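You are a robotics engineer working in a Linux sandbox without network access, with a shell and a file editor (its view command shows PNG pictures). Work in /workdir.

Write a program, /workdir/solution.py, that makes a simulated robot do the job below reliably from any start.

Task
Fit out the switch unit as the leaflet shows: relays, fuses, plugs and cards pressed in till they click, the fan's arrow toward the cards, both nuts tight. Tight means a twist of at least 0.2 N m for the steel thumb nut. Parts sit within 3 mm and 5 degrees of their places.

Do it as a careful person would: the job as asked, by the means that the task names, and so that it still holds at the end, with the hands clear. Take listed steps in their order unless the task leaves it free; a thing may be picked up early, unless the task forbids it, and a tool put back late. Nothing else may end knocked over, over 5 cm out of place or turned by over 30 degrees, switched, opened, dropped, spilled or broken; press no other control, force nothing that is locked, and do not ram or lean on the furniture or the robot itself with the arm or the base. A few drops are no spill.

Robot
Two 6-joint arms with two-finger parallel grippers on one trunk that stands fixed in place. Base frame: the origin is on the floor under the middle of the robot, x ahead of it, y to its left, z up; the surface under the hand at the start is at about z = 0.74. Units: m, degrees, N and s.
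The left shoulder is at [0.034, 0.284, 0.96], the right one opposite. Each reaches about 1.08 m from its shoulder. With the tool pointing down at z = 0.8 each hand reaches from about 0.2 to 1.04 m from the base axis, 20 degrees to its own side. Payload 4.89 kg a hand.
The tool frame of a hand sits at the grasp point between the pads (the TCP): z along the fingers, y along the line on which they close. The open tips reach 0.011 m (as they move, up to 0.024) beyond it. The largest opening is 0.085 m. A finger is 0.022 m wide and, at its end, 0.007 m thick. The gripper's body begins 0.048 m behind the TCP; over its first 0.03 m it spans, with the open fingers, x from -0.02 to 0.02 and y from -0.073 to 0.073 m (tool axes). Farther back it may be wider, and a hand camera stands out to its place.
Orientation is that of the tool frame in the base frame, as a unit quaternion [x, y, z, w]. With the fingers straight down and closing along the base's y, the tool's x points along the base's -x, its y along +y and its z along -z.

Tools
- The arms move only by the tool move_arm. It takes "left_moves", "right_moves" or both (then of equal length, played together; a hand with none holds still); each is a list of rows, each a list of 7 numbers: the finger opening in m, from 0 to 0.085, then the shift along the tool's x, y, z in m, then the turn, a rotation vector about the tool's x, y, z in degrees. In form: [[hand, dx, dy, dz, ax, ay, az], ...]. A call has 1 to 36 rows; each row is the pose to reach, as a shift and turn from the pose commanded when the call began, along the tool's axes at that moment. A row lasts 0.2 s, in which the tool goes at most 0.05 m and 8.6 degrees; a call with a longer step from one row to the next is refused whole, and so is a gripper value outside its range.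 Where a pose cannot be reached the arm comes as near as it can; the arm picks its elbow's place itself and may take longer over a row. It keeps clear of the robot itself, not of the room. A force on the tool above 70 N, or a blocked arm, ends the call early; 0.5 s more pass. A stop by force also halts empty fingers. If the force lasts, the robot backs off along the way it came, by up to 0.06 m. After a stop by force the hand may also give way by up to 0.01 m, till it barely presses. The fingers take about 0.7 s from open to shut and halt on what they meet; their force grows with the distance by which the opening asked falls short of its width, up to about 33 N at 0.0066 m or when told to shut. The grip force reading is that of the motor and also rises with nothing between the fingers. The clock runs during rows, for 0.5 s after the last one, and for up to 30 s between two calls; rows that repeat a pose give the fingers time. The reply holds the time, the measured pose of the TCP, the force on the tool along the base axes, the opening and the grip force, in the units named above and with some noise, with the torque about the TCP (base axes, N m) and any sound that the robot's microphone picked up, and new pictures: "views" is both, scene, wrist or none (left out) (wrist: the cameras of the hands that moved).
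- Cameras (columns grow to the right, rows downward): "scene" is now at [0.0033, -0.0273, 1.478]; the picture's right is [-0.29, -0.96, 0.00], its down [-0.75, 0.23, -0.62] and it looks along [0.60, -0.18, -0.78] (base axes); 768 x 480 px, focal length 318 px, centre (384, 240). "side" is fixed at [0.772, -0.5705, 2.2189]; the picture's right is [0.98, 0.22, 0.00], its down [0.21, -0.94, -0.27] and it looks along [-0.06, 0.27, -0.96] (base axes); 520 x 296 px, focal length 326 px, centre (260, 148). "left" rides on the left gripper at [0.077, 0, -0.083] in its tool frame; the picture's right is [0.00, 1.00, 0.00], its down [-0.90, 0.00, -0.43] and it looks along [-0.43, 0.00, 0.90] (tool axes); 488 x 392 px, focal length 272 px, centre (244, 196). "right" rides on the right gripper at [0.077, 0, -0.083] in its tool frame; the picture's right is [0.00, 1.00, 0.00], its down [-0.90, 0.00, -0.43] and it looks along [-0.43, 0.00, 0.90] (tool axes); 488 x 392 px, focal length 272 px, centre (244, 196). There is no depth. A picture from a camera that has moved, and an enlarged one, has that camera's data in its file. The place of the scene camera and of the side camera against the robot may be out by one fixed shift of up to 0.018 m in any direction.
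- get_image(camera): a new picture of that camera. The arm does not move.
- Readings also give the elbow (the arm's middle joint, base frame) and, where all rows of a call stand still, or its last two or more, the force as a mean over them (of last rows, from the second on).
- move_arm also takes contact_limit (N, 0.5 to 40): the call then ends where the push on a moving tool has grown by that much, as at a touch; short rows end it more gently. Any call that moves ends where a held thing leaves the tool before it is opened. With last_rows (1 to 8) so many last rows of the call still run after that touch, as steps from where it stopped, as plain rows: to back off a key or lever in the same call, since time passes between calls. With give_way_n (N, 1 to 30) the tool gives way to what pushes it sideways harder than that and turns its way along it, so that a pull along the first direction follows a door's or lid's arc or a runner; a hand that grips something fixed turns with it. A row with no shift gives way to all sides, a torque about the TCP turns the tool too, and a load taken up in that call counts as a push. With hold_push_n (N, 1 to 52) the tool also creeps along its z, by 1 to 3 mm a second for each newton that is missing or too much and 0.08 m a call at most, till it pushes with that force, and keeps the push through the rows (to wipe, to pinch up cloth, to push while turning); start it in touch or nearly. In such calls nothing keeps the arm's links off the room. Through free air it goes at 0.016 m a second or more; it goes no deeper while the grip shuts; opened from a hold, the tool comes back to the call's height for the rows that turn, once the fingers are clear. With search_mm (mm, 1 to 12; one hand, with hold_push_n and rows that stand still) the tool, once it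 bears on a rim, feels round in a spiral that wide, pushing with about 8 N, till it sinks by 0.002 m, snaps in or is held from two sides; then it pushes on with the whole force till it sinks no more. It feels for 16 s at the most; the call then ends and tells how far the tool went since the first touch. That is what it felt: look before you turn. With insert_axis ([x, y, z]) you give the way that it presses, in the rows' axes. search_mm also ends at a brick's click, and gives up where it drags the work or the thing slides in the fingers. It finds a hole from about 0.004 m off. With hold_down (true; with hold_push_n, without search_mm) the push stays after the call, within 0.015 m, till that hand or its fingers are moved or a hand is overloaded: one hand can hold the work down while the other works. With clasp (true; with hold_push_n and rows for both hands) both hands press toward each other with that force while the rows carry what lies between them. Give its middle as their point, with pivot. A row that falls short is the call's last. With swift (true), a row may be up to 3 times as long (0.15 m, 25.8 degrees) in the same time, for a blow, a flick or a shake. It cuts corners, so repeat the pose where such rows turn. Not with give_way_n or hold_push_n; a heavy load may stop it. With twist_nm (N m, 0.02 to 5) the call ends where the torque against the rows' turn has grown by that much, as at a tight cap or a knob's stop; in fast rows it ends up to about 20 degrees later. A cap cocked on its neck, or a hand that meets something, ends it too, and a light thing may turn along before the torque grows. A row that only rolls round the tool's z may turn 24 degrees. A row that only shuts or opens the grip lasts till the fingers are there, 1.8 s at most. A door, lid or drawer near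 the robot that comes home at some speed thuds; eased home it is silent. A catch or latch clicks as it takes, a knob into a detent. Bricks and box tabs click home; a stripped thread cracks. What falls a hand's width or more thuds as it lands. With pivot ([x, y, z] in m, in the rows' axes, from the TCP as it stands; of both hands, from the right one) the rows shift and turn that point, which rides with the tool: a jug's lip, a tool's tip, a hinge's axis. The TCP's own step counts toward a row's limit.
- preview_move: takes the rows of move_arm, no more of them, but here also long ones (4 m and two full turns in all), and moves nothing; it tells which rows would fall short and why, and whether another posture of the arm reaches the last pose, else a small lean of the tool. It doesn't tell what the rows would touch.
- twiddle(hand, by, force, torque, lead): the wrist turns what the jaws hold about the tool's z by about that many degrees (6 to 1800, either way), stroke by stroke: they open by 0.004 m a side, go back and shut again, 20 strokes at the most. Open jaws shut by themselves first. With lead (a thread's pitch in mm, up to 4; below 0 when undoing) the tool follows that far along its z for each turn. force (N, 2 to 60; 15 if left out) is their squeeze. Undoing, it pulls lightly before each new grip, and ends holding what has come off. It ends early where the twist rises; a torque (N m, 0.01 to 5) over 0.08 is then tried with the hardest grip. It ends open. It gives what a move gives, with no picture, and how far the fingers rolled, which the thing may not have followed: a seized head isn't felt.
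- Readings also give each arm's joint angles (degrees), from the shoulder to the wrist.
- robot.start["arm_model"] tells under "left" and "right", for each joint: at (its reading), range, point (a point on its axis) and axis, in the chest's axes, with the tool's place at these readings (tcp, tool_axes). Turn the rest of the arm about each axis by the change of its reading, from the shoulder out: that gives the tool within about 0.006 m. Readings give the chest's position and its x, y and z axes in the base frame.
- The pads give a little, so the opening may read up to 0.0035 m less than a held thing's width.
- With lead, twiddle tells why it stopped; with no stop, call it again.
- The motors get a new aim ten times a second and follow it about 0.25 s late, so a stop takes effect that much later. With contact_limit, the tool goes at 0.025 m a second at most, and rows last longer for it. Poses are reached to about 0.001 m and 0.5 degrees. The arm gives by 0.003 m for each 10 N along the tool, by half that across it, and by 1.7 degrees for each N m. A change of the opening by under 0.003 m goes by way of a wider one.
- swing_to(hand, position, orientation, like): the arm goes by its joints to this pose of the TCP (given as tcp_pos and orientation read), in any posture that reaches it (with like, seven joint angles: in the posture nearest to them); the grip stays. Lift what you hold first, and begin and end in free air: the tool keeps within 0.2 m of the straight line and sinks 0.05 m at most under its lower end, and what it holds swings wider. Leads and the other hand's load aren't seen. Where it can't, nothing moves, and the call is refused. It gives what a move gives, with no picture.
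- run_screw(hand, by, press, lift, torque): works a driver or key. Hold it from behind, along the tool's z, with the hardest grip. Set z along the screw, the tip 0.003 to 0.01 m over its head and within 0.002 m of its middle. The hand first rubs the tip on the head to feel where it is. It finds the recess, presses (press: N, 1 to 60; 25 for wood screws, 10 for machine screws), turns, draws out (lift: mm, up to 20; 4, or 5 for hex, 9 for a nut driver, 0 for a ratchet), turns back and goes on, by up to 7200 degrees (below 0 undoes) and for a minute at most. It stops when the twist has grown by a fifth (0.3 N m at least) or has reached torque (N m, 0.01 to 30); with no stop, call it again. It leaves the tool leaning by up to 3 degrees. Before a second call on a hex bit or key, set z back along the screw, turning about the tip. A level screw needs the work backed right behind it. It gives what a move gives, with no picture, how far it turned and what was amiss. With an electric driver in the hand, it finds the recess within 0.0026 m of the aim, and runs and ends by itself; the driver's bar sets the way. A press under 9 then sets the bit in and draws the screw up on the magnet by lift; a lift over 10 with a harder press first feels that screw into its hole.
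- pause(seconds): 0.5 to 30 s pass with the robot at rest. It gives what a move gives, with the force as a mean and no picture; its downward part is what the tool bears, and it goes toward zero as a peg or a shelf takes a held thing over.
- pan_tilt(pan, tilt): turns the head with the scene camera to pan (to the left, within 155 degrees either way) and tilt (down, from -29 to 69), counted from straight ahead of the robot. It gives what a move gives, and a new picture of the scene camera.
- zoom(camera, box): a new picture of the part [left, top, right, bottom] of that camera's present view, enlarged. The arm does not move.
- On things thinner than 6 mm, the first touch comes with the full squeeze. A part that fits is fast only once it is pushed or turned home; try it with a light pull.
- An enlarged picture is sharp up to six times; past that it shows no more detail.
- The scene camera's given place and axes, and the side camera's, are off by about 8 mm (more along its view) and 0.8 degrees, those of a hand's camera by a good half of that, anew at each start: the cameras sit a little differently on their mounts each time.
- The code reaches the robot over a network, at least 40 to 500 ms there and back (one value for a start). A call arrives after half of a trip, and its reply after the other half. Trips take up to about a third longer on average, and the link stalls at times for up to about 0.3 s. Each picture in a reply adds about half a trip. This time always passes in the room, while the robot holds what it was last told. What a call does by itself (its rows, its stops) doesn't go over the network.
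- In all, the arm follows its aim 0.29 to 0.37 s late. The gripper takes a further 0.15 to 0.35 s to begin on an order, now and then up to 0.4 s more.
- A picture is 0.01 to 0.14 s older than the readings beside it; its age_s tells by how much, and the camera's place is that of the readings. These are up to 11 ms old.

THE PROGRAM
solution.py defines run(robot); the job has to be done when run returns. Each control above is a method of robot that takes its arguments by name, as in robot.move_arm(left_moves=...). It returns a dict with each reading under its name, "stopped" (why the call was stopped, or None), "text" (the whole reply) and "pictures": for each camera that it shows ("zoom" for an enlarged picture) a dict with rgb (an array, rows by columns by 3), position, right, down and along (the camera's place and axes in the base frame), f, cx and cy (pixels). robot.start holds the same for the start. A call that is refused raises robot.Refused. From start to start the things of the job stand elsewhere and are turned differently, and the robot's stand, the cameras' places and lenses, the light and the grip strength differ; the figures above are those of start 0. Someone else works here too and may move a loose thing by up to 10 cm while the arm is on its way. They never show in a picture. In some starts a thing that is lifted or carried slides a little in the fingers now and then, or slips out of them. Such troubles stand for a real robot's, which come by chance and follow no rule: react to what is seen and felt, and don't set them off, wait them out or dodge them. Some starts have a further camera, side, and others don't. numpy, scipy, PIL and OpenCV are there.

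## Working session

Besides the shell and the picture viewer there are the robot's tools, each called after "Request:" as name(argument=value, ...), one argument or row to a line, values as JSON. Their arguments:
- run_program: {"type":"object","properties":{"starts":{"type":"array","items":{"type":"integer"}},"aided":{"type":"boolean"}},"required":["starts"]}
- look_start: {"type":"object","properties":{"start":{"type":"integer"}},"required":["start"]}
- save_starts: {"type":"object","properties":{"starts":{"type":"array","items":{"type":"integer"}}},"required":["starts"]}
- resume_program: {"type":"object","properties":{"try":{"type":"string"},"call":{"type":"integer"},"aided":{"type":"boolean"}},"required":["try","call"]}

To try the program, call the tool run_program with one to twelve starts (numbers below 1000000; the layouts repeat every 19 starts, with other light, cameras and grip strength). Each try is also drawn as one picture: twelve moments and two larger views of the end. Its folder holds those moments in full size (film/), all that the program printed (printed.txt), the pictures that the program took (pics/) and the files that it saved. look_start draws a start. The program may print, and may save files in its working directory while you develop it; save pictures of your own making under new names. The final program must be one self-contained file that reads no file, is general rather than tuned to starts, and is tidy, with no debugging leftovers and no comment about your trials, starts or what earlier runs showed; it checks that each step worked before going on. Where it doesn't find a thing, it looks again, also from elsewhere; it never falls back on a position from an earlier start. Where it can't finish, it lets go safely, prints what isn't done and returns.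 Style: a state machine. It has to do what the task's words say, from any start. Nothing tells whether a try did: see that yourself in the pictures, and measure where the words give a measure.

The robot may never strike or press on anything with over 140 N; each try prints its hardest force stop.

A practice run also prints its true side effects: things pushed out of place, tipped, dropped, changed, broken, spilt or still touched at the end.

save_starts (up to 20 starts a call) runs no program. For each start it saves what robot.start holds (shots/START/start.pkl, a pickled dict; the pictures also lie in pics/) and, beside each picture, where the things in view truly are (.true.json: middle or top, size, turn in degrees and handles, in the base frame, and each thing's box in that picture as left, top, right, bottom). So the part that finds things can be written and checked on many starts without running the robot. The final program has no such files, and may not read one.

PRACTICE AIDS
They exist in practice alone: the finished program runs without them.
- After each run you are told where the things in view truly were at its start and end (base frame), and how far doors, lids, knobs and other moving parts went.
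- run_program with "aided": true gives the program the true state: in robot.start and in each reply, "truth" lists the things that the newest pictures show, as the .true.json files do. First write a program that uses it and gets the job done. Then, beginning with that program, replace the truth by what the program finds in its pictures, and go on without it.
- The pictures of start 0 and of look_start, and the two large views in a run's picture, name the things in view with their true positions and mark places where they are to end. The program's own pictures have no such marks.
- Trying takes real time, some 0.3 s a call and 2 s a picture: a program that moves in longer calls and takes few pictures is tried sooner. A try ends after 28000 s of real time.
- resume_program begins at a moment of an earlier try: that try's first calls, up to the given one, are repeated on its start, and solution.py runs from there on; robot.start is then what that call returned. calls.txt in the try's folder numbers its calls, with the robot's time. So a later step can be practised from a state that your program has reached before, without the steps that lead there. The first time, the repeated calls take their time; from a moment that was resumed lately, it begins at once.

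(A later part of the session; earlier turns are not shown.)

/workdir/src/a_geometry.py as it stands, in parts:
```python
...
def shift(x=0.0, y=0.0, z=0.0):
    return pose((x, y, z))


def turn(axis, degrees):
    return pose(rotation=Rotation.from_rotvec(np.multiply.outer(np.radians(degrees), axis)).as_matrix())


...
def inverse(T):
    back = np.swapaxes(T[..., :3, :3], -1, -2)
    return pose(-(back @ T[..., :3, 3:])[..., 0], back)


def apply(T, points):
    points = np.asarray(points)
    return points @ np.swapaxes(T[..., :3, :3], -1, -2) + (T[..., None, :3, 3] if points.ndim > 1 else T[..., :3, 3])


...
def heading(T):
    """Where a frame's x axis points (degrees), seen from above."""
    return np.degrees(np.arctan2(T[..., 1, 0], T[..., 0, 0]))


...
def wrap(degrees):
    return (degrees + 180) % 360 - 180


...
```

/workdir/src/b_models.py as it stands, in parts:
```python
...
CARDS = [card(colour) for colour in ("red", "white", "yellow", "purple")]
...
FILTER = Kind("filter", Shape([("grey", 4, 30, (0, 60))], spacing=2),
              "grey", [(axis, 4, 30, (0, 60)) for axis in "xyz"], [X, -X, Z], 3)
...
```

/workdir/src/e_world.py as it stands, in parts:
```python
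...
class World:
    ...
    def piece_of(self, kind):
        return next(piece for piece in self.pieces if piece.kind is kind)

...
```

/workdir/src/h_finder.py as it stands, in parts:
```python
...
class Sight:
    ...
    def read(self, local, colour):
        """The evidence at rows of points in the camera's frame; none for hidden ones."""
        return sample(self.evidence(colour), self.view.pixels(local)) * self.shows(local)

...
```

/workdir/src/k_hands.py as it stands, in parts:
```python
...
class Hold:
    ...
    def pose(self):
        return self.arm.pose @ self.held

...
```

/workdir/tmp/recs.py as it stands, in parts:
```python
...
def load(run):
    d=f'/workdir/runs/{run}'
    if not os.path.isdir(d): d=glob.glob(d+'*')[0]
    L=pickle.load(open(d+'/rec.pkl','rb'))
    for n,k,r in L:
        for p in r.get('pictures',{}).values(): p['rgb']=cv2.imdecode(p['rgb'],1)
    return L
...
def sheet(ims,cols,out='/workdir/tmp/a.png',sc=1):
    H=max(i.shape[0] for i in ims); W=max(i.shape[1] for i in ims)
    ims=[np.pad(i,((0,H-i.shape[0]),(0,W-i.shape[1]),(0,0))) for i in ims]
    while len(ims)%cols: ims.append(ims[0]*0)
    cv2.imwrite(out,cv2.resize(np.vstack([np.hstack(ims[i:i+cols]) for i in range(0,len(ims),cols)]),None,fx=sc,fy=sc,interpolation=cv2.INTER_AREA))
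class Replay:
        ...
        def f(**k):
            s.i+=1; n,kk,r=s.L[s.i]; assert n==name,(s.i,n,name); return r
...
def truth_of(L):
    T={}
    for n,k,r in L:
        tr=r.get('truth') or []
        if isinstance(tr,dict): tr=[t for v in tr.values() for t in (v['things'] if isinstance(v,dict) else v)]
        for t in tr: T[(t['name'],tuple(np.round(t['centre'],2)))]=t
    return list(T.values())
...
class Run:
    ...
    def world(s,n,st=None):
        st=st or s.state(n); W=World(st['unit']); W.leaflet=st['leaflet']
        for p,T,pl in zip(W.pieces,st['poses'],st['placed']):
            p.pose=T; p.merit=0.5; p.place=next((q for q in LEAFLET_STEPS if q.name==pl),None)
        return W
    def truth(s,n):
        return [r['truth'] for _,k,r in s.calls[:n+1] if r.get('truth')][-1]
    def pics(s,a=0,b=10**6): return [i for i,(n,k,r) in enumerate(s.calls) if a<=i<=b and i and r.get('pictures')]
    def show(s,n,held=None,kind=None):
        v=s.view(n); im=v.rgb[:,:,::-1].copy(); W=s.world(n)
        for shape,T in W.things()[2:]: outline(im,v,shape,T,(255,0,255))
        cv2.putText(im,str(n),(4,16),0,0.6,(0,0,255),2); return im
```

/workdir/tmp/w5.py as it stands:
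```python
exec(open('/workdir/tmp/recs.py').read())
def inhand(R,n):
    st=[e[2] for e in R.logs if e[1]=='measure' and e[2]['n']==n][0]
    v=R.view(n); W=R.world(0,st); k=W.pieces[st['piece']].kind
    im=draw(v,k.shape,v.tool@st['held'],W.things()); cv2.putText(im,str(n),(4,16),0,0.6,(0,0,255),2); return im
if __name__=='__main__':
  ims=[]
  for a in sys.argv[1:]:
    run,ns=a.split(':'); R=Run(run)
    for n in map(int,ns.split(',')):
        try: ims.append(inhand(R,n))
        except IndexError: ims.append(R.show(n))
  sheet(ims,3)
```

```bash
cd /workdir/runs && awk '/INSPECT filter/{f=1} /INSPECT fan/{f=0} f' 016_start9/log.txt | grep -v "found\|shown" | cut -c1-150 | head -42; echo; awk '/INSPECT filter/{f=1} /INSPECT fan/{f=0} f' 016_start37/log.txt | grep -v "found\|shown" | cut -c1-150 | head -14; echo;  grep -B5 -A8 "SETBACK the fingers have missed the bar" 016_start35/log.txt | grep -v found| cut -c1-150; echo; grep -B5 -A8 "SETBACK the fingers have met" 016_start49/log.txt | grep -v found| cut -c1-150
```

```text
[468] INSPECT filter filter t=1019.9 cpu=90 mem=356
[472]   seen filter p0.74 q0.35 off 24 at [398.8 46.8 37.4] E[-7.7 10.5 3.3] tilt 92/0 yaw -86/-90
[472]   plan filter 6.6 right lean 39 w 60+16 skew 0 REGRIP
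[474]   hover q0.30 p-0.07 d[ 0.2 0.2 -0.0]
[474] SETBACK the filter is not where it was
[474] RECOVER filter filter t=1030.7 cpu=91 mem=356
[483] INSPECT filter filter t=1040.7 cpu=92 mem=356
[487]   seen filter p0.74 q0.27 off 20 at [398.6 60.0 31.5] E[ 5.4 10.6 -2.7] tilt 71/0 yaw -70/-90
[487] SEARCH filter filter t=1045.3 cpu=92 mem=356
[495] INSPECT filter filter t=1053.3 cpu=94 mem=356
[499]   seen filter p0.84 q0.62 off 7 at [397.5 42.4 19.4] E?
[499]   plan filter None
[499] SETBACK no grip reaches the filter
[499] RECOVER filter filter t=1058.7 cpu=95 mem=356
[508] INSPECT filter filter t=1069.2 cpu=96 mem=356
[512]   seen filter p0.82 q0.34 off 8 at [397.3 38.7 24.3] E?
[512]   plan filter 12.0 right lean 8 w 60+16 skew 0 REGRIP
[514]   hover q0.33 p0.64 d[3.3 0.4 0.0]
[514] SETBACK the filter is not where it was
[514] RECOVER filter filter t=1077.9 cpu=97 mem=356
[523] INSPECT filter filter t=1087.5 cpu=98 mem=356
[527]   seen filter p0.74 q0.38 off 20 at [399.7 40.0 25.4] E[-14.6  9.5 -8.7] tilt 81/0 yaw 112/-90
[527]   plan filter 6.0 right lean 53 w 60+16 skew 0 
[529]   hover q0.32 p0.61 d[ 1.9 -0.1 0.0]
[533]   gripped w 27.8 F[-1.6, -5.8, 2.3] held-plan [0.1 0.0 0.1]
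[533] SETBACK the fingers have missed the filter
[533] RECOVER filter filter t=1104.0 cpu=98 mem=356
[543] INSPECT filter filter t=1116.4 cpu=100 mem=356
[547]   seen filter p0.50 q0.72 off 0 at [396.4 57.3 34.1] E[-0.3 -0.1 -0.1] tilt 0/0 yaw -92/-92
[547]   plan filter 1.7 right lean 0 w 60+16 skew 0 
[549]   hover q0.69 p0.00 d[ 0.3 -0.3 -0.0]
[552]   gripped w 59.8 F[0.4, -0.5, 0.1] held-plan [-0.5 0.0 -0.0]
[554]   measure q0.64 [-0.4 0.1 -0.1][ 0.2 -0.2 -0.0] now E[-0.8 -0.0 0.3] tilt 0/0 yaw -92/-92
[556]   measure q0.60 [-0.2 -0.0 0.0][ 0.1 -0.1 -0.0] now E[-0.7 0.0 0.7] tilt 0/0 yaw -90/-90
[560]   lined up [ 0.4 -0.0 36.8][ 0.2 0.1 -0.2] F[0.3, 0.2, -0.6] w 59.8 t=1144.2
[561]   lowered [-0.3 -0.0 -0.3][ 0.2 0.1 -0.2] F[0.3, 0.4, 2.2] w 59.8 t=1147.8
[562]   pressed [-0.3 -0.0 -0.3][ 0.2 0.1 -0.2] F[-0.8, -0.6, 2.3] w 59.8 t=1149.9
[565]   standing n1 [-0.2 0.8 0.7] a3.1 q0.67 E[ 0.2 -0.0 -0.3] tilt 0/0 yaw -90/-90

[706] INSPECT filter filter t=1366.4 cpu=125 mem=318
[710]   seen None
[710] SEARCH filter filter t=1371.2 cpu=125 mem=318
[720] INSPECT filter filter t=1381.4 cpu=127 mem=318
[724]   seen filter p0.57 q0.15 off 45 at [424.6 -3.9 40.0] E?
[724] SEARCH filter filter t=1386.9 cpu=127 mem=318
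[748] INSPECT filter filter t=1415.2 cpu=130 mem=318
[752]   seen filter p0.83 q0.32 off 0 at [439.6 -2.1  4.0] E?
[752]   plan filter 9.9 right lean 0 w 60+16 skew 0 REGRIP
[754]   hover q0.22 p0.50 d[ 0.9 -0.1 -0.0]
[756] SETBACK the fingers have met something
[756] RECOVER filter filter t=1428.1 cpu=131 mem=318
[765] INSPECT filter filter t=1437.0 cpu=132 mem=318
[769]   seen filter p0.86 q0.47 off 10 at [436.8 -4.2 22.2] E?

[542] INSPECT bar bar t=1079.6 cpu=96 mem=353
[546]   seen bar p0.94 q0.71 off 0 at [325.9 -72.9  5.0] E[0.3 0.0 0.6] tilt 0/0 yaw 78/-102
[546]   plan bar 6.4 right lean 15 w 18+16 skew 0 
[548]   hover q0.72 p0.98 d[-0.7 -1.1 -0.0]
[552]   gripped w 0.0 F[-0.4, 0.2, 0.2] held-plan [-0.7 0.0 2.1]
[552] SETBACK the fingers have missed the bar
[552] RECOVER bar bar t=1097.1 cpu=98 mem=353
[559]   shown kit tray 0 0.0
[559]   shown bar 3 -1.0
[559] INSPECT bar bar t=1104.7 cpu=98 mem=353
[563]   seen bar p0.96 q0.70 off 0 at [ 275.7 -153.2  5.0] E[-0.2 -0.1 0.6] tilt 0/0 yaw -95/-96
[563]   plan bar 6.4 right lean 15 w 18+16 skew 0 
[565]   hover q0.71 p0.98 d[-0.8 -1.5 -0.0]
[569]   gripped w 17.7 F[-0.2, 0.3, 0.2] held-plan [-0.1 0.0 -0.3]

[503]   standing n1 [ 0.1 0.3 -0.7] a0.8 q0.59 E[ 0.0 -0.1 -0.4] tilt 0/0 yaw -90/-90
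[503] INSPECT card in slot 3 yellow card t=903.9 cpu=100 mem=347
[507]   seen yellow card p0.87 q0.54 off 5 at [223.1 82.9 78.8] E?
[507]   plan yellow card 0.9 right lean 5 w 42+16 skew 0 
[509]   hover q0.34 p0.70 d[ 0.5 -0.7 -0.0]
[511] SETBACK the fingers have met something
[511] RECOVER card in slot 3 yellow card t=916.5 cpu=101 mem=347
[520]   shown kit tray 0 0.0
[520]   shown fan 0 0.0
[520]   shown bar 0 0.0
[520] INSPECT card in slot 3 yellow card t=924.0 cpu=102 mem=347
[524]   seen yellow card p0.88 q0.66 off 0 at [221.2 66.2 81.3] E?
[524]   plan yellow card 0.7 right lean 0 w 42+16 skew 0 
[526]   hover q0.47 p0.98 d[-0.9 -0.2 -0.0]
```

```bash
cd /workdir; export OMP_NUM_THREADS=1 OPENBLAS_NUM_THREADS=1; cat > tmp/q1.py <<'E'
exec(open('/workdir/tmp/recs.py').read())
for run,ns in (('016_start9',(70,468,483,543)),('016_start37',(70,706,720,748,765))):
    R=Run(run)
    for n in ns:
        W=R.world(n); B=inverse(W.bench); f=W.piece_of(FILTER)
        print(run,n,'rack',None if W.rack.pose is None else (np.round((B@W.rack.pose)[:3,3]*1000),round(heading(W.rack.pose))),'filter',None if f.pose is None else (np.round(apply(B,f.middle)*1000),round(f.pose[2,2],2)))
        print('   truth',[(t['name'],np.round(apply(B,np.array(t['centre']))*1000),t['yaw'],t['tilt']) for t in R.truth(n+4) if 'rack' in t['name'] or 'filter' in t['name']])
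E
python3 tmp/q1.py; python3 tmp/w5.py 016_start9:470,472,547 016_start37:708,710,724,752,754,769; grep -n -A30 "SETBACK the fingers have met" runs/016_start37/log.txt | grep -v "found\|shown" | cut -c1-130 | head -12
```

```text
016_start9 70 rack (array([325.,  56.,  -0.]), -91) filter (array([401.,  54.,  34.]), np.float64(1.0))
   truth [('grey air filter', array([409.,  55.,  34.]), -90.0, 0)]
016_start9 468 rack (array([325.,  56.,  -0.]), -91) filter (array([401.,  54.,  34.]), np.float64(1.0))
   truth [('grey air filter', array([409.,  55.,  34.]), -90.0, 0)]
016_start9 483 rack (array([325.,  56.,  -0.]), -91) filter (array([399.,  47.,  37.]), np.float64(-0.03))
   truth [('grey air filter', array([409.,  55.,  34.]), -90.0, 0)]
016_start9 543 rack (array([325.,  56.,  -0.]), -91) filter (array([397.,  58.,  34.]), np.float64(1.0))
   truth [('grey air filter', array([396.,  58.,  34.]), -92.0, 0)]
016_start37 70 rack (array([338.,  15.,  -0.]), -94) filter (array([263.,  13.,  34.]), np.float64(1.0))
   truth [('grey air filter', array([449.,   9.,  33.]), -94.0, 0)]
016_start37 706 rack (array([338.,  15.,  -0.]), -94) filter (array([263.,  13.,  34.]), np.float64(1.0))
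   truth [('grey air filter', array([449.,   9.,  33.]), -94.0, 0)]
016_start37 720 rack (array([338.,  15.,  -0.]), -94) filter (array([377.,  17.,  34.]), np.float64(1.0))
   truth [('grey air filter', array([449.,   9.,  33.]), -94.0, 0)]
016_start37 748 rack (array([338.,  15.,  -0.]), -94) filter (array([410.,  12.,  34.]), np.float64(1.0))
   truth [('grey air filter', array([449.,   9.,  33.]), -94.0, 0)]
016_start37 765 rack (array([338.,  15.,  -0.]), -94) filter (array([440.,  -2.,   4.]), np.float64(0.0))
   truth [('grey air filter', array([449.,   8.,  33.]), -94.0, 0)]
254:[414] SETBACK the fingers have met something
255-[414] RECOVER fuse F3 yellow fuse t=797.7 cpu=91 mem=318
268-[425] INSPECT fuse F3 yellow fuse t=809.8 cpu=92 mem=318
269-[429]   seen yellow fuse p0.78 q0.52 off 0 at [-212.2  49.0  4.2] E[ 0.2 -0.0 0.3] tilt 88/88 yaw -179/1
270-[429]   plan yellow fuse 10.9 right lean 2 w 33+16 skew 0 REGRIP
271-[431]   hover q0.62 p0.83 d[-0.4 -0.3 0.0]
272-[435]   gripped w 20.5 F[-0.7, 0.6, 2.7] held-plan [-0.2 0.0 0.4]
273-[435] SETBACK the fingers have missed the yellow fuse
274-[435] RECOVER fuse F3 yellow fuse t=826.8 cpu=94 mem=318
--
447:[756] SETBACK the fingers have met something
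448-[756] RECOVER filter filter t=1428.1 cpu=131 mem=318
```

View /workdir/tmp/a.png

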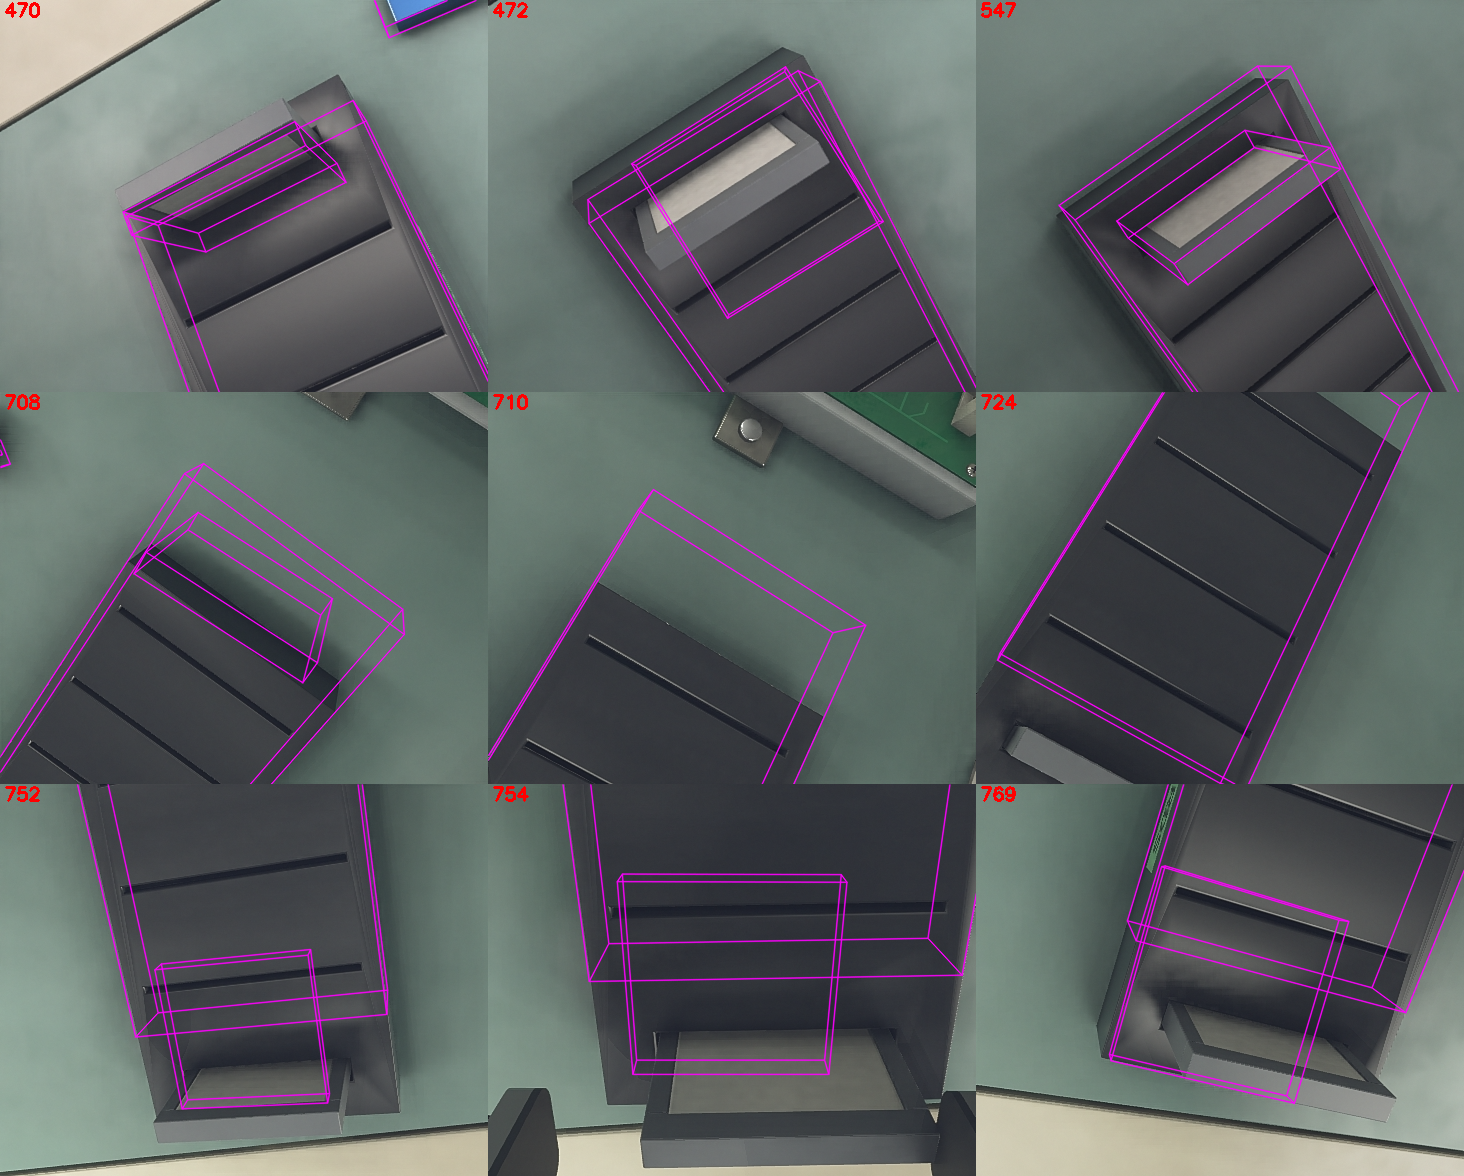

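```bash
cd /workdir; export OMP_NUM_THREADS=1 OPENBLAS_NUM_THREADS=1; cat tmp/n1.py; cat tmp/n4.py; ls shots | tr '\n' ' '; cat > tmp/q2.py <<'E'
import json,glob,numpy as np
for s in range(19):
    T={}
    for f in glob.glob(f'shots/{s}/pics/*.true.json'):
        j=json.load(open(f)); j=j if isinstance(j,list) else j.get('things',j)
        for t in j: T[t['name']]=t
    c=[(n,t) for n,t in T.items() if 'card' in n or 'filter' in n]
    c.sort(key=lambda e:e[1].get('centre',e[1].get('top'))[1])
    print(s,[(n.split()[0] if 'rack' not in n else 'RACK', [round(v*1000) for v in t['centre']],round(t['yaw']) ) for n,t in c])
E
python3 tmp/q2.py | cut -c1-260
```

```text
exec(open('/workdir/tmp/recs.py').read())
import time
def surveys(which):
    for run in sorted(os.listdir('/workdir/runs')):
        if run[:3] not in which: continue
        if run[:3] in ('011','012'):
            if not os.path.exists(f'/workdir/runs/{run}/cal.pkl'): continue
            L,C,views=survey_of(run); yield run,world_of(L,C),views,truth_of(L)
        else:
            R=Run(run); st=[e[2] for e in R.logs if e[2].get('state')=='select'][0]
            idx=[i for i in R.pics(4,st['n']) if R.calls[i][0]=='get_image' and R.calls[i][1]['camera']!='scene' and R.calls[i+1][0]!='get_image']
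            W=R.world(0,st)
            for p in W.pieces: p.pose=None; p.merit=0
            yield run,W,[R.view(i) for i in idx],truth_of(R.calls[:st['n']+1])
if __name__=='__main__':
  out={}
  for run,W,views,truth in surveys(sys.argv[1:]):
    t=time.process_time()
    grid=plan_grid(W.bench@shift(z=0.016),BENCH_X,BENCH_Y,0.002).astype(np.float32)
    ring=turn(Z,np.arange(0,360,22.5)); S=[]
    for v in views:
        loc=apply(inverse(v.pose).astype(np.float32),grid); u=v.pixels(loc)
        ok=v.inside(u,12)&(loc[...,2]<0.42)&(grid[...,0]>-9); 
        if ok.sum()==0: continue
        ok[ok]=v.unhidden(grid[ok],W.things())
        if ok.sum()==0: continue
        R_=v.pose[:3,:3]; f=v.edge_field(1.0); s=np.full((2,)+ok.shape,np.nan,np.float32)
        for j,r in enumerate((12.7,3.3)):
            P=loc[ok][:,None]+(ring[:,:3,0]*r*MM@R_).astype(np.float32); T=(ring[:,:3,1]@R_).astype(np.float32)
            s[j][ok]=np.concatenate([v.alignment(f,P[i:i+30000],T).mean(1) for i in range(0,len(P),30000)])
        S.append(s)
    S=np.array(S); n=np.isfinite(S[:,0]).sum(0); m=np.nansum(S,0)/(n+0.5); sc=m[0]+0.5*m[1]; res=[]
    for k in range(4):
        i=np.unravel_index(sc.argmax(),sc.shape); b=apply(inverse(W.bench),grid[i])*1000
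        res.append(f'({b[0]:.0f},{b[1]:.0f}) n{n[i]} {m[0][i]:.2f}/{m[1][i]:.2f}'); sc[length(grid-grid[i])<0.02]=-1
    print(run[:3],run[9:],' '.join(res),round(time.process_time()-t,1),flush=True)
__name__='x'
exec(open('/workdir/tmp/n1.py').read())
for run,W,views,truth in surveys(sys.argv[1:]):
    t=time.process_time()
    leads=discover(W,views); t1=time.process_time()
    bad=[]
    for p in W.pieces:
        if p.missing: bad.append('MISS '+p.kind.name); continue
        if p.kind is NUT: continue
        ts=[t for t in truth if all(w in t['name'] for w in p.kind.name.split())]
        if ts:
            d=min(length(p.middle-t['centre']) for t in ts)
            if d>0.006: bad.append(f'{p.kind.name} {d*1000:.0f}mm m{p.merit:.2f}')
    for p in W.parts:
        if p.loose and p.kind in CARDS and (p.pose[2,2]<0.99 or W.rack.missing or length((p.middle-W.rack.middle)[:2])>0.08): bad.append('ODD '+p.kind.name)
    print(run[:3],run[9:],' '.join(f"{p.merit:.2f}" for p in W.parts if p.kind in PLUGS),bad,[ps[0].kind.colour for ps,q in leads if any(p.missing for p in ps)],round(t1-t),flush=True)
0 1 10 11 12 13 14 15 16 17 18 2 3 4 5 6 7 8 9 0 [('grey', [661, -530, 774], -111), ('white', [674, -496, 789], -111), ('red', [687, -461, 789], -111)]
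1 [('grey', [750, -194, 774], -93), ('white', [752, -158, 789], -93), ('red', [754, -121, 789], -93)]
2 [('grey', [766, -494, 774], -93), ('white', [768, -458, 789], -93), ('red', [769, -421, 789], -93)]
3 [('grey', [700, -553, 774], -94), ('white', [702, -517, 789], -94), ('red', [705, -480, 789], -94)]
4 [('grey', [832, -385, 774], -90), ('white', [832, -349, 789], -90), ('red', [832, -312, 789], -90)]
5 [('grey', [716, -336, 774], -84), ('white', [712, -300, 789], -84), ('red', [709, -263, 789], -84)]
6 [('grey', [716, -354, 774], -88), ('white', [715, -318, 789], -88), ('red', [713, -281, 789], -88)]
7 [('grey', [698, -417, 774], -101), ('white', [705, -381, 789], -101), ('red', [712, -344, 789], -101)]
8 [('grey', [776, -450, 774], -69), ('white', [763, -416, 789], -69), ('red', [750, -382, 789], -69)]
9 [('grey', [760, -410, 774], -90), ('white', [760, -374, 789], -90), ('red', [760, -337, 789], -90)]
10 [('grey', [755, -373, 774], -98), ('white', [760, -337, 789], -98), ('red', [765, -301, 789], -98)]
11 [('grey', [711, -369, 774], -97), ('white', [716, -333, 789], -97), ('red', [720, -296, 789], -97)]
12 [('grey', [724, -438, 774], -86), ('white', [721, -401, 789], -86), ('red', [719, -365, 789], -86)]
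13 [('grey', [690, -417, 774], -110), ('white', [703, -383, 789], -110), ('red', [715, -348, 789], -110)]
14 [('grey', [764, -434, 774], -87), ('white', [762, -398, 789], -87), ('red', [761, -361, 789], -87)]
15 [('grey', [760, -358, 774], -81), ('white', [754, -322, 789], -81), ('red', [749, -286, 789], -81)]
16 [('grey', [821, -457, 774], -92), ('white', [822, -421, 789], -92), ('red', [823, -384, 789], -92)]
17 [('grey', [808, -421, 774], -93), ('white', [810, -384, 789], -93), ('red', [812, -347, 789], -93), ('yellow', [817, -273, 789], -93)]
18 [('grey', [664, -600, 774], -94), ('white', [666, -564, 789], -94), ('red', [668, -527, 789], -94)]
```

```bash
cd /workdir; export OMP_NUM_THREADS=1 OPENBLAS_NUM_THREADS=1; nproc; cat > tmp/q3.py <<'E'
__name__='x'
exec(open('/workdir/tmp/n1.py').read())
import multiprocessing as mp
def one(run):
    R=Run(run); st=[e[2] for e in R.logs if e[2].get('state')=='select'][0]
    W=R.world(0,st); truth=truth_of(R.calls[:st['n']+1])
    f=[t for t in truth if 'filter' in t['name']]
    if not f or W.rack.missing: return run+' --'
    f=f[0]; T=shift(*f['centre'][:2],W.level)@turn(Z,f['yaw'])@shift(-0.0735)
    F=W.piece_of(FILTER)
    cs=[np.round(apply(inverse(T),p.pose[:3,3])[:2]*1000).astype(int).tolist() for p in W.parts if p.kind in CARDS and p.loose]
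    return f"{run} rack {np.round(apply(inverse(T),W.rack.pose[:3,3])[:2]*1000)} {wrap(2*(heading(W.rack.pose)-f['yaw']))/2:.0f} filter {None if F.missing else np.round(apply(inverse(T),F.pose[:3,3])[:2]*1000)} {sorted(cs)}"
runs=[r for r in sorted(os.listdir('/workdir/runs')) if r[:3] in sys.argv[1:]]
for r in runs: print(one(r))
E
python3 tmp/q3.py 014 015 016
```

```text
1
014_start0 rack [-0.  0.] 1 filter [74. -0.] [[-107, 17], [-74, -2], [-37, -2], [38, -1]]
014_start1 rack [-1.  0.] -1 filter [74. -0.] [[-73, 1], [-36, 0], [1, 0], [38, -1]]
014_start10 rack [-1. -0.] 0 filter [74. -1.] [[-73, 0], [-37, 0], [0, -1], [37, 0]]
014_start11 rack [-0.  1.] 0 filter [74.  0.] [[-112, 29], [-74, 0], [-37, 0], [38, 0]]
014_start12 rack [-6. -0.] 0 filter [65. -1.] [[-74, -1], [-37, 0], [0, 0], [37, 0]]
014_start13 rack [-1.  0.] 0 filter [73.  0.] [[-74, -1], [-36, 0], [0, 0], [37, 0]]
014_start2 rack [ 0. -0.] 0 filter [74. -1.] [[-73, -2], [-36, -1], [1, -1], [39, -1]]
014_start3 rack [-1.  0.] -0 filter [74.  0.] [[-73, 0], [-36, 0], [1, 0], [38, -1]]
014_start4 rack [-0.  0.] 0 filter [74.  0.] [[-73, -1], [-36, -1], [1, -1], [38, 0]]
014_start6 rack [-0.  1.] 0 filter [74.  0.] [[-73, -1], [-37, -1], [1, -1], [38, 0]]
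014_start7 rack [-1. -0.] 0 filter [ 277. -386.] [[-89, 36], [37, -1]]
014_start8 rack [-1.  1.] -0 filter [74. -0.] [[-73, 0], [-37, 0], [1, 0], [38, 0]]
015_start0 rack [-1. -1.] 0 filter [74. -0.] [[-74, -2], [-37, -2], [0, -1], [37, 0]]
015_start1 rack [-0.  0.] -1 filter [74. -0.] [[-73, 1], [-36, 0], [1, 0], [38, -1]]
015_start10 rack [-1.  0.] -0 filter [73.  0.] [[-73, 0], [-37, -1], [1, 0], [38, 0]]
015_start12 rack [-1.  0.] 0 filter [73.  1.] [[-74, 0], [-37, -1], [0, -1], [37, -1]]
015_start4 rack [-1.  0.] 0 filter [73.  0.] [[-73, 0], [-36, 0], [1, 0], [38, 0]]
015_start8 rack [-3.  0.] -0 filter [73. -0.] [[-74, 0], [-37, 0], [0, 0], [37, 0]]
016_start14 rack [-1.  1.] 0 filter [74. -0.] [[-73, -1], [-36, -1], [1, -1], [38, 0]]
016_start15 rack [-0.  0.] -0 filter [75. -0.] [[-73, 0], [-36, -1], [1, 0], [38, 0]]
016_start32 rack [-1.  0.] 0 filter [73.  1.] [[-74, -1], [-37, 0], [0, 0], [37, 0]]
016_start35 rack [-0. -0.] 0 filter [74. -0.] [[-73, 0], [-36, 0], [1, 0], [38, 0]]
016_start36 rack [-1.  0.] -0 filter [73. -0.] [[-73, 1], [-37, -1], [0, -1], [38, -1]]
016_start37 rack [-38.  -1.] 0 filter [-112.   -9.] [[-72, -2], [-35, -2], [2, -1], [39, -1]]
016_start39 rack [-1.  0.] -1 filter [73. -1.] [[-73, 0], [-36, 0], [1, 0], [38, 0]]
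016_start49 rack [-1.  0.] -0 filter [74.  0.] [[-73, 0], [-37, 0], [1, -1], [38, 0]]
016_start5 rack [-0. -0.] -0 filter [73. -1.] [[-73, 0], [-36, 0], [0, 0], [37, -1]]
016_start50 rack [-1. -0.] 0 filter [73. -0.] [[-73, -1], [-36, -1], [1, 0], [37, 0]]
016_start57 rack [ 0. -0.] 1 filter [73.  0.] [[-72, -1], [-35, 0], [1, 0], [38, 0]]
016_start9 rack [-11.   1.] -1 filter [66. -0.] [[-74, 0], [-37, 0], [0, 0], [38, 0]]
```

```bash
cd /workdir/runs; awk '/INSPECT right nut/{f=1} /REVIEW/{f=0} f' 016_start5/log.txt | grep -v "found\|shown" | cut -c1-140 | tail -22; for r in 14 32 9; do awk '/INSPECT left nut/{f=1} /REVIEW/{f=0} f' 016_start$r/log.txt | grep "twiddled\|spun\|pulled\|standing\|seen\|SETB" | cut -c1-110; done
```

```text
[839] INSPECT right nut nut t=1827.9 cpu=136 mem=445
[843]   seen nut p0.58 q0.43 off 0 at [ 245.3 -123.3  10.6] 
[843]   plan nut 0.7 left lean 0 w 26+16 skew 160 
[845]   hover q0.61 p0.81 d[ 0.3 0.9 -0.0]
[849]   gripped w 26.4 F[-1.1, 0.6, -0.8] held-plan [0.1 0.0 0.3]
[851]   measure q0.64 [-0.2 -0.1 0.2][-0.0 0.4 0.0] now 
[853]   measure SLID (same q0.46) q0.47 [-0.7 0.0 5.2][-0.0 0.1 -0.0] now 
[857]   lined up [-0.6 0.5 13.0][ 0.4  0.1 169.9] F[0.3, 0.2, -0.8] w 26.1 t=1862.3
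[858]   lowered [0.9 0.3 7.4][ 0.4 -0.1 169.9] F[0.6, -0.4, 0.4] w 26.1 t=1864.4
[860]   spun [-0.9 -0.3 5.8][-0.1 0.7 9.8] F[-3.2, -0.3, 1.4] w 26.1 t=1869.5
[861]   spun [-1.4 -0.3 5.2][ -0.6  0.3 -150.0] F[-7.1, 2.6, 2.8] w 26.1 t=1872.4
[863]   pulled [ 0.1 -0.1 0.0][-0.1 -0.1 -0.0] F[-3.5, 0.7, 1.1] w 26.1 t=1876.0
[865]   twiddled [ 14.7 71.1 123.7] 890.0 t=1942.4
[866]   twiddled [ 14.6 71.0 122.3] 900.0 t=2007.4
[867]   ! twiddle the grip shut on nothing
[867]   twiddled [ 14.9 70.2 125.5] 113.0 t=2045.6
[869]   standing n1 [-0.3 0.2 -1.7] a0.5 q0.64 
[598]   seen nut p0.60 q0.48 off 0 at [ 143.3 -116.7  10.6] 
[616]   spun [-1.8 0.2 5.7][ 0.4  0.1 -13.3] F[-7.2, 2.7, 0.8] w 26.0 t=1108.1
[617]   spun [-0.8 0.1 5.1][ -0.1  0.4 -173.2] F[-5.0, 1.9, 2.5] w 26.0 t=1110.8
[619]   pulled [0.0 0.0 0.0][0.0 0.0 0.0] F[-3.3, 2.0, 1.1] w 26.0 t=1113.7
[621]   twiddled [-161.2  71.0 117.6] 890.0 t=1179.5
[622]   twiddled [-160.7  71.1 115.3] 900.0 t=1243.4
[623]   twiddled [-160.7  71.5 114.3] 551.0 t=1309.8
[624]   twiddled [-161.2  71.0 112.9] 664.0 t=1370.7
[625]   twiddled [-160.6  71.6 110.1] 482.0 t=1445.8
[627]   standing n1 [-0.5 -0.0 -1.3] a0.8 q0.67 
[631]   seen nut p0.63 q0.57 off 0 at [ 274.5 -108.5  10.6] 
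[649]   spun [ 0.0 -1.6 6.1][ 1.7  1.5 -73.0] F[-5.6, 0.0, 2.3] w 25.9 t=1488.7
[650]   spun [ 0.1 -0.1 5.2][ -1.3 -0.1 126.9] F[-3.7, -0.4, 3.4] w 25.9 t=1491.4
[652]   pulled [-0.0 0.1 0.0][ 0.1 -0.1 0.0] F[-0.1, -0.9, 0.0] w 25.9 t=1494.5
[654]   twiddled [ 15.1 70.9 117.6] 890.0 t=1560.2
[655]   twiddled [ 14.9 71.0 114.7] 900.0 t=1624.1
[656]   twiddled [ 14.8 71.0 114.5] 541.0 t=1685.0
[657]   twiddled [ 14.6 70.7 114.4] 396.0 t=1747.2
[659]   standing n1 [-0.5 0.0 -1.1] a0.4 q0.65 
[622]   seen nut p0.68 q0.55 off 0 at [ 144.7 -178.8  10.6] 
[639]   spun [-1.2 0.0 6.2][ 0.3 0.0 -9.6] F[-0.9, 0.0, 1.6] w 26.8 t=1176.1
[640]   spun [-1.3 0.3 5.5][  0.2  0.5 -169.7] F[0.8, 0.4, 3.2] w 26.8 t=1178.8
[642]   pulled [-0.1 0.0 0.0][0.0 0.1 0.2] F[0.1, 0.8, -1.2] w 26.8 t=1182.0
[644]   twiddled [-160.8  70.4 118.8] 890.0 t=1247.5
[645]   twiddled [-161.4  70.9 116.7] 900.0 t=1311.1
[646]   twiddled [-161.5  71.0 116.5] 80.0 t=1335.5
[648]   standing n1 [-1.0 -0.2 -0.1] a1.6 q0.64 
[653]   seen nut p0.56 q0.57 off 0 at [ 413.5 -104.5  10.6] 
[671]   spun [0.6 0.4 8.3][-0.3 -0.1 20.1] F[-0.5, -0.2, 2.3] w 26.3 t=1383.9
[672]   spun [-1.1 -0.3 6.3][ -0.5  -0.1 -140.2] F[-6.9, -3.8, 3.5] w 26.1 t=1386.7
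[674]   pulled [-0.0 -0.1 -0.0][-0.1 0.0 -0.0] F[-0.2, 0.2, -0.2] w 26.1 t=1389.9
[676]   twiddled [ 14.9 70.6 117.8] 890.0 t=1454.4
[677]   twiddled [ 15.1 71.3 116.0] 900.0 t=1518.4
[678]   twiddled [ 15.0 71.1 116.1] 305.0 t=1556.3
[680]   standing n1 [-0.6 -0.1 -0.8] a0.6 q0.65 
[616]   seen nut p0.20 q0.53 off 0 at [ 128.0 -293.6  10.6] 
[620]   seen nut p0.52 q0.57 off 0 at [301.4 -90.6 10.6] 
[636]   seen nut p0.66 q0.50 off 0 at [ -10.0 -219.4  10.6] 
[654]   spun [-0.9 -0.4 6.0][-0.1 -0.3 -9.5] F[-4.2, -3.4, 2.9] w 26.1 t=1321.1
[655]   spun [-0.8 -0.1 5.6][ -0.7  -0.1 -169.5] F[-5.5, -2.1, 3.2] w 26.1 t=1324.1
[657]   pulled [ 0.1 0.1 -0.0][-0.0 -0.1 0.0] F[-4.9, -1.2, 0.3] w 26.1 t=1327.3
[659]   twiddled [-161.0  71.4 117.4] 890.0 t=1394.4
[660]   twiddled [-160.5  72.1 115.3] 900.0 t=1460.5
[661]   twiddled [-160.4  71.9 115.1] 78.0 t=1485.1
[663]   standing n1 [-0.5 -0.3 -0.1] a1.1 q0.64 
[847] SETBACK the nut is nowhere to be seen
[860]   seen nut p0.37 q0.59 off 0 at [ 127.8 -293.7  10.6] 
[878]   spun [ 0.4 -1.7 6.2][ -0.2 -0.3 -69.7] F[-3.8, -3.6, 2.0] w 25.8 t=1903.2
[879]   spun [-0.1 -0.2 5.6][ -0.2  0.2 130.2] F[-0.3, -1.3, 2.4] w 25.8 t=1906.2
[881]   pulled [0.0 0.0 0.0][0.0 0.0 0.0] F[-0.3, -0.6, -0.5] w 25.8 t=1909.9
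[883]   twiddled [ 15.4 71.1 119.4] 890.0 t=1976.7
[884]   twiddled [ 15.1 70.8 117.3] 900.0 t=2042.4
[885]   twiddled [ 15.0 70.6 117.2] 77.0 t=2067.8
[887]   standing n1 [-0.7 -0.2 -0.4] a0.5 q0.66 
```

```bash
cd /workdir; export OMP_NUM_THREADS=1 OPENBLAS_NUM_THREADS=1; sed -n '/\[449\]/,/\[546\]/p' runs/016_start5/log.txt | grep -v "found\|shown\|RECOVER" | cut -c1-130 | head -36; python3 tmp/w5.py 016_start5:451,453,455,472,474,476
```

```text
Traceback (most recent call last):
  File "/workdir/tmp/w5.py", line 11, in <module>
    try: ims.append(inhand(R,n))
                    ~~~~~~^^^^^
  File "/workdir/tmp/w5.py", line 3, in inhand
    st=[e[2] for e in R.logs if e[1]=='measure' and e[2]['n']==n][0]
       ~~~~~~~~~~~~~~~~~~~~~~~~~~~~~~~~~~~~~~~~~~~~~~~~~~~~~~~~~~^^^
IndexError: list index out of range

During handling of the above exception, another exception occurred:

Traceback (most recent call last):
  File "/workdir/tmp/w5.py", line 12, in <module>
    except IndexError: ims.append(R.show(n))
                                  ~~~~~~^^^
  File "<string>", line 110, in show
  File "<string>", line 100, in view
  File "<string>", line 38, in __init__
TypeError: 'NoneType' object is not subscriptable
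```

View /workdir/tmp/a.png

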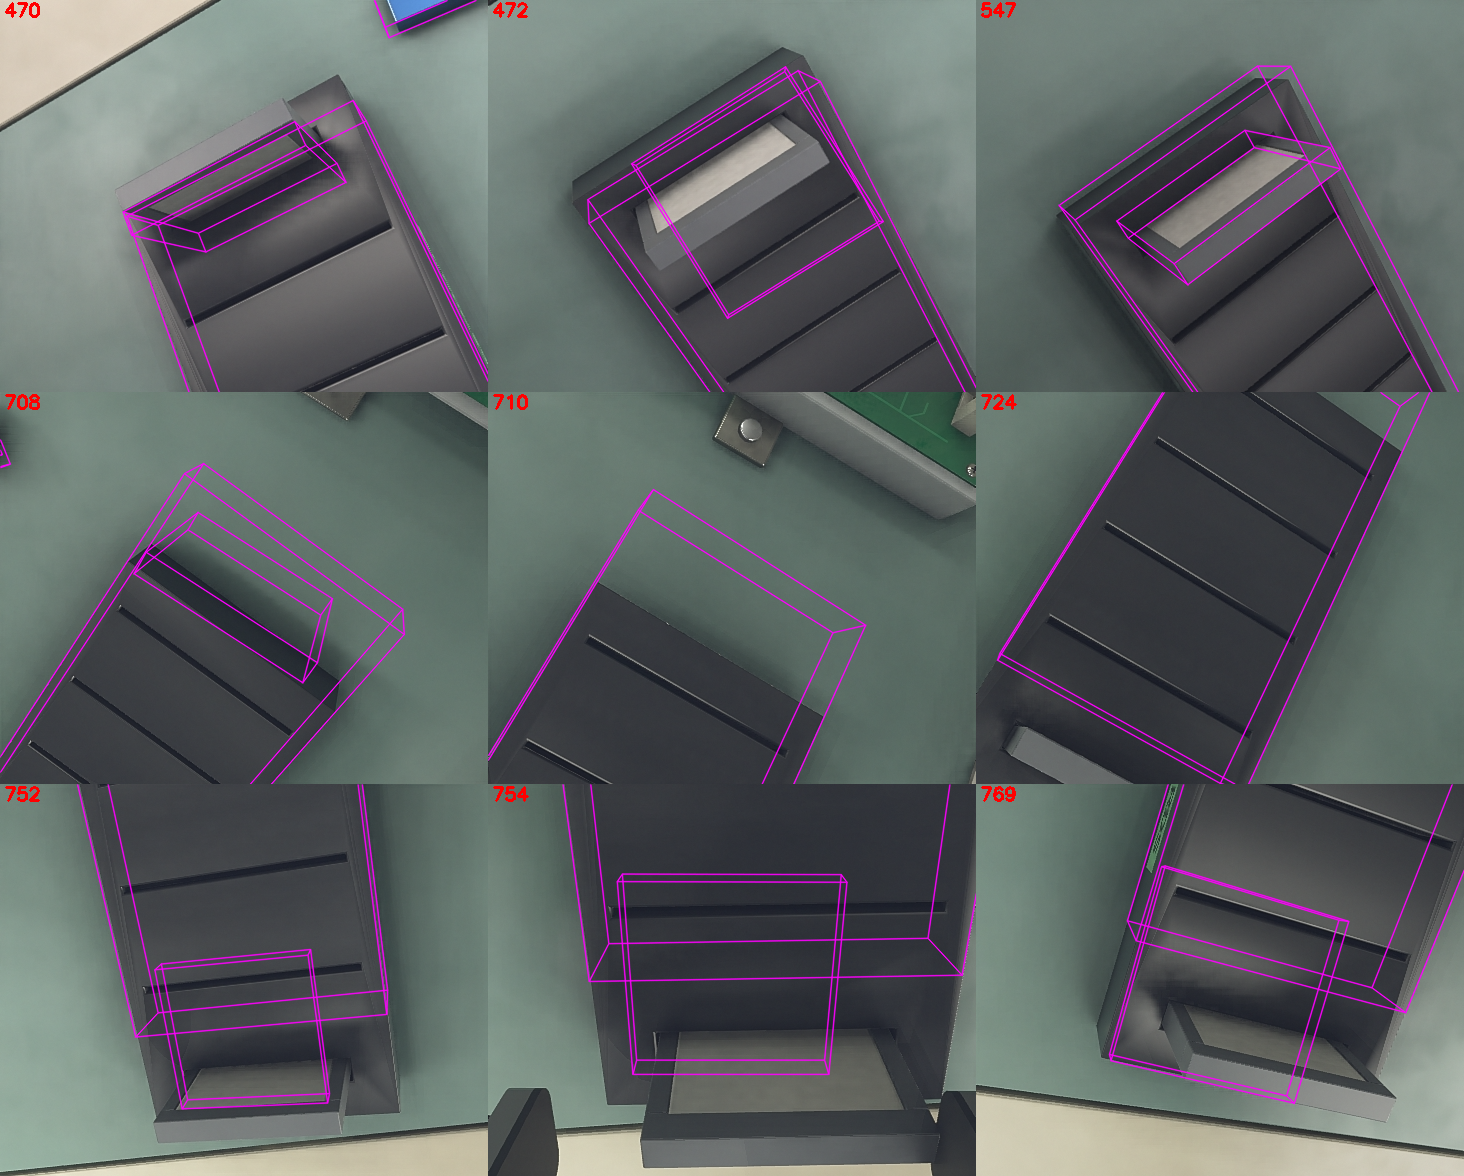

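```bash
cd /workdir; export OMP_NUM_THREADS=1 OPENBLAS_NUM_THREADS=1; cat > tmp/q4.py <<'E'
exec(open('/workdir/tmp/recs.py').read())
R=Run('016_start14')
for n in (622,623,624,625,656,657):
    r=R.calls[n][2]; print(n,{k:v for k,v in r.items() if not k.startswith(('left','right','chest','head','text','truth','pictures','arm_'))}, r['right_grasp_force'],r['left_grasp_force'],r['left_force'],r['right_force'])
R=Run('016_start5'); print(R.pics(440,520))
sheet([R.show(n) for n in R.pics(445,480)[:9]],3)
for n in range(453,459):
    c=R.calls[n]; r=c[2]
    if 'left_tcp_pos' in r: print(n,c[0],r['left_tcp_pos'],r['right_tcp_pos'],r['left_grip_width'],r['right_grip_width'],r['left_force'],r['right_force'],r['stopped'])
E
python3 tmp/q4.py;  awk -F'[][]' '$2>=449 && $2<=521' runs/016_start5/log.txt | grep -v "found\|shown\|RECOVER" | cut -c1-130 | head -26
```

```text
622 {'stopped': None, 'time_s': 1243.4, 'fingers rolled': 900.0, 'strokes': 6} 0.0 0.0 [-0.7, 0.1, -0.6] [-0.4, -0.7, -0.5]
623 {'stopped': None, 'time_s': 1309.8, 'fingers rolled': 551.0, 'strokes': 7} 0.0 0.0 [-0.6, -0.2, -0.2] [0.5, 1.0, 0.2]
624 {'stopped': None, 'time_s': 1370.7, 'fingers rolled': 664.0, 'strokes': 7} 0.1 0.0 [0.5, 0.3, 0.3] [1.2, 0.1, 0.1]
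625 {'stopped': 'the twist at the wrist rose to the torque asked for', 'time_s': 1445.8, 'fingers rolled': 482.0, 'strokes': 10} 0.0 0.0 [0.8, 0.9, -0.2] [-0.4, 0.0, -0.4]
656 {'stopped': None, 'time_s': 1685.0, 'fingers rolled': 541.0, 'strokes': 7} 0.0 0.0 [-0.3, 0.3, 0.7] [-0.1, 0.6, -0.2]
657 {'stopped': 'the twist at the wrist rose to the torque asked for', 'time_s': 1747.2, 'fingers rolled': 396.0, 'strokes': 6} 0.1 0.0 [0.3, -0.9, -0.7] [0.3, 0.1, 0.1]
[447, 449, 451, 453, 460, 462, 464, 466, 468, 470, 472, 474, 481, 483, 485, 487, 489, 491, 493, 495, 502, 504, 506, 508, 510, 512, 514, 516]
454 move_arm [0.7213, 0.2553, 0.8189] [0.3571, -0.6197, 1.1194] 0.0519 0.0853 [-0.3, 0.0, -0.6] [0.3, 0.1, -0.4] None
455 move_arm [0.7222, 0.2545, 0.7812] [0.3571, -0.6197, 1.1194] 0.0519 0.0853 [-0.2, 0.8, -0.3] [-0.4, -0.2, 0.0] None
456 move_arm [0.7209, 0.2563, 0.769] [0.3571, -0.6197, 1.1195] 0.0519 0.0853 [-0.2, 0.5, -0.6] [-0.6, -0.5, -0.3] None
457 move_arm [0.7203, 0.2574, 0.7738] [0.3567, -0.6197, 1.1195] 0.0001 0.0853 [-5.2, 3.4, 11.0] [0.3, 0.4, -0.2] None
458 move_arm [0.7218, 0.2568, 0.7821] [0.358, -0.6192, 1.1192] 0.0001 0.0853 [1.1, 0.1, -1.6] [1.2, 0.4, -0.4] stopped in row 3 (left hand): the held thing left the tool; the commanded pose is now the measured one
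[451]   seen blue fuse p0.86 q0.61 off 0 at [-195.8  64.0  4.2] E[0.4 0.4 0.6] tilt 88/88 yaw 51/51
[451]   plan blue fuse 12.7 left lean 17 w 29+23 skew 30 REGRIP
[453]   hover q0.61 p0.97 d[ 0.0 0.3 -0.0]
[457]   gripped w 0.1 F[-5.2, 3.4, 11.0] held-plan [-0.3 0.0 -0.1]
[457] SETBACK the fingers have missed the blue fuse
[458]   ! move_arm stopped in row 3 (left hand): the held thing left the tool; the commanded pose is now the measured one
[468] INSPECT fuse F4 blue fuse t=863.7 cpu=93 mem=352
[472]   seen blue fuse p0.85 q0.63 off 0 at [-194.6  66.9  4.2] E[-0.7 0.2 0.6] tilt 88/88 yaw 51/51
[472]   plan blue fuse 13.1 left lean 2 w 29+23 skew 30 REGRIP
[474]   hover q0.48 p0.04 d[ 0.1 -0.3 -0.0]
[478]   gripped w 0.3 F[-3.1, 0.3, 5.6] held-plan [0.6 0.0 0.6]
[478] SETBACK the fingers have missed the blue fuse
[489] INSPECT fuse F4 blue fuse t=894.1 cpu=97 mem=352
[493]   seen blue fuse p0.86 q0.63 off 0 at [-194.7  67.3  4.2] E[-0.3 0.3 0.6] tilt 88/88 yaw 51/51
[493]   plan blue fuse 14.3 left lean 17 w 29+23 skew 30 REGRIP
[495]   hover q0.60 p0.96 d[ 0.1 0.0 -0.0]
[499]   gripped w 0.4 F[-2.7, 2.4, 10.2] held-plan [0.1 0.0 0.3]
[499] SETBACK the fingers have missed the blue fuse
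[500]   ! move_arm stopped in row 3 (left hand): the held thing left the tool; the commanded pose is now the measured one
[510] INSPECT fuse F4 blue fuse t=926.9 cpu=101 mem=352
[514]   seen blue fuse p0.83 q0.66 off 0 at [-194.6  72.4  4.2] E[-0.3 0.3 0.6] tilt 88/88 yaw 53/53
[514]   plan blue fuse 14.3 left lean 2 w 29+21 skew 15 REGRIP
[516]   hover q0.63 p0.86 d[ 0.1 -0.2 0.0]
[520]   gripped w 32.8 F[-0.5, 0.1, -0.2] held-plan [-0.1 0.0 -0.9]
```

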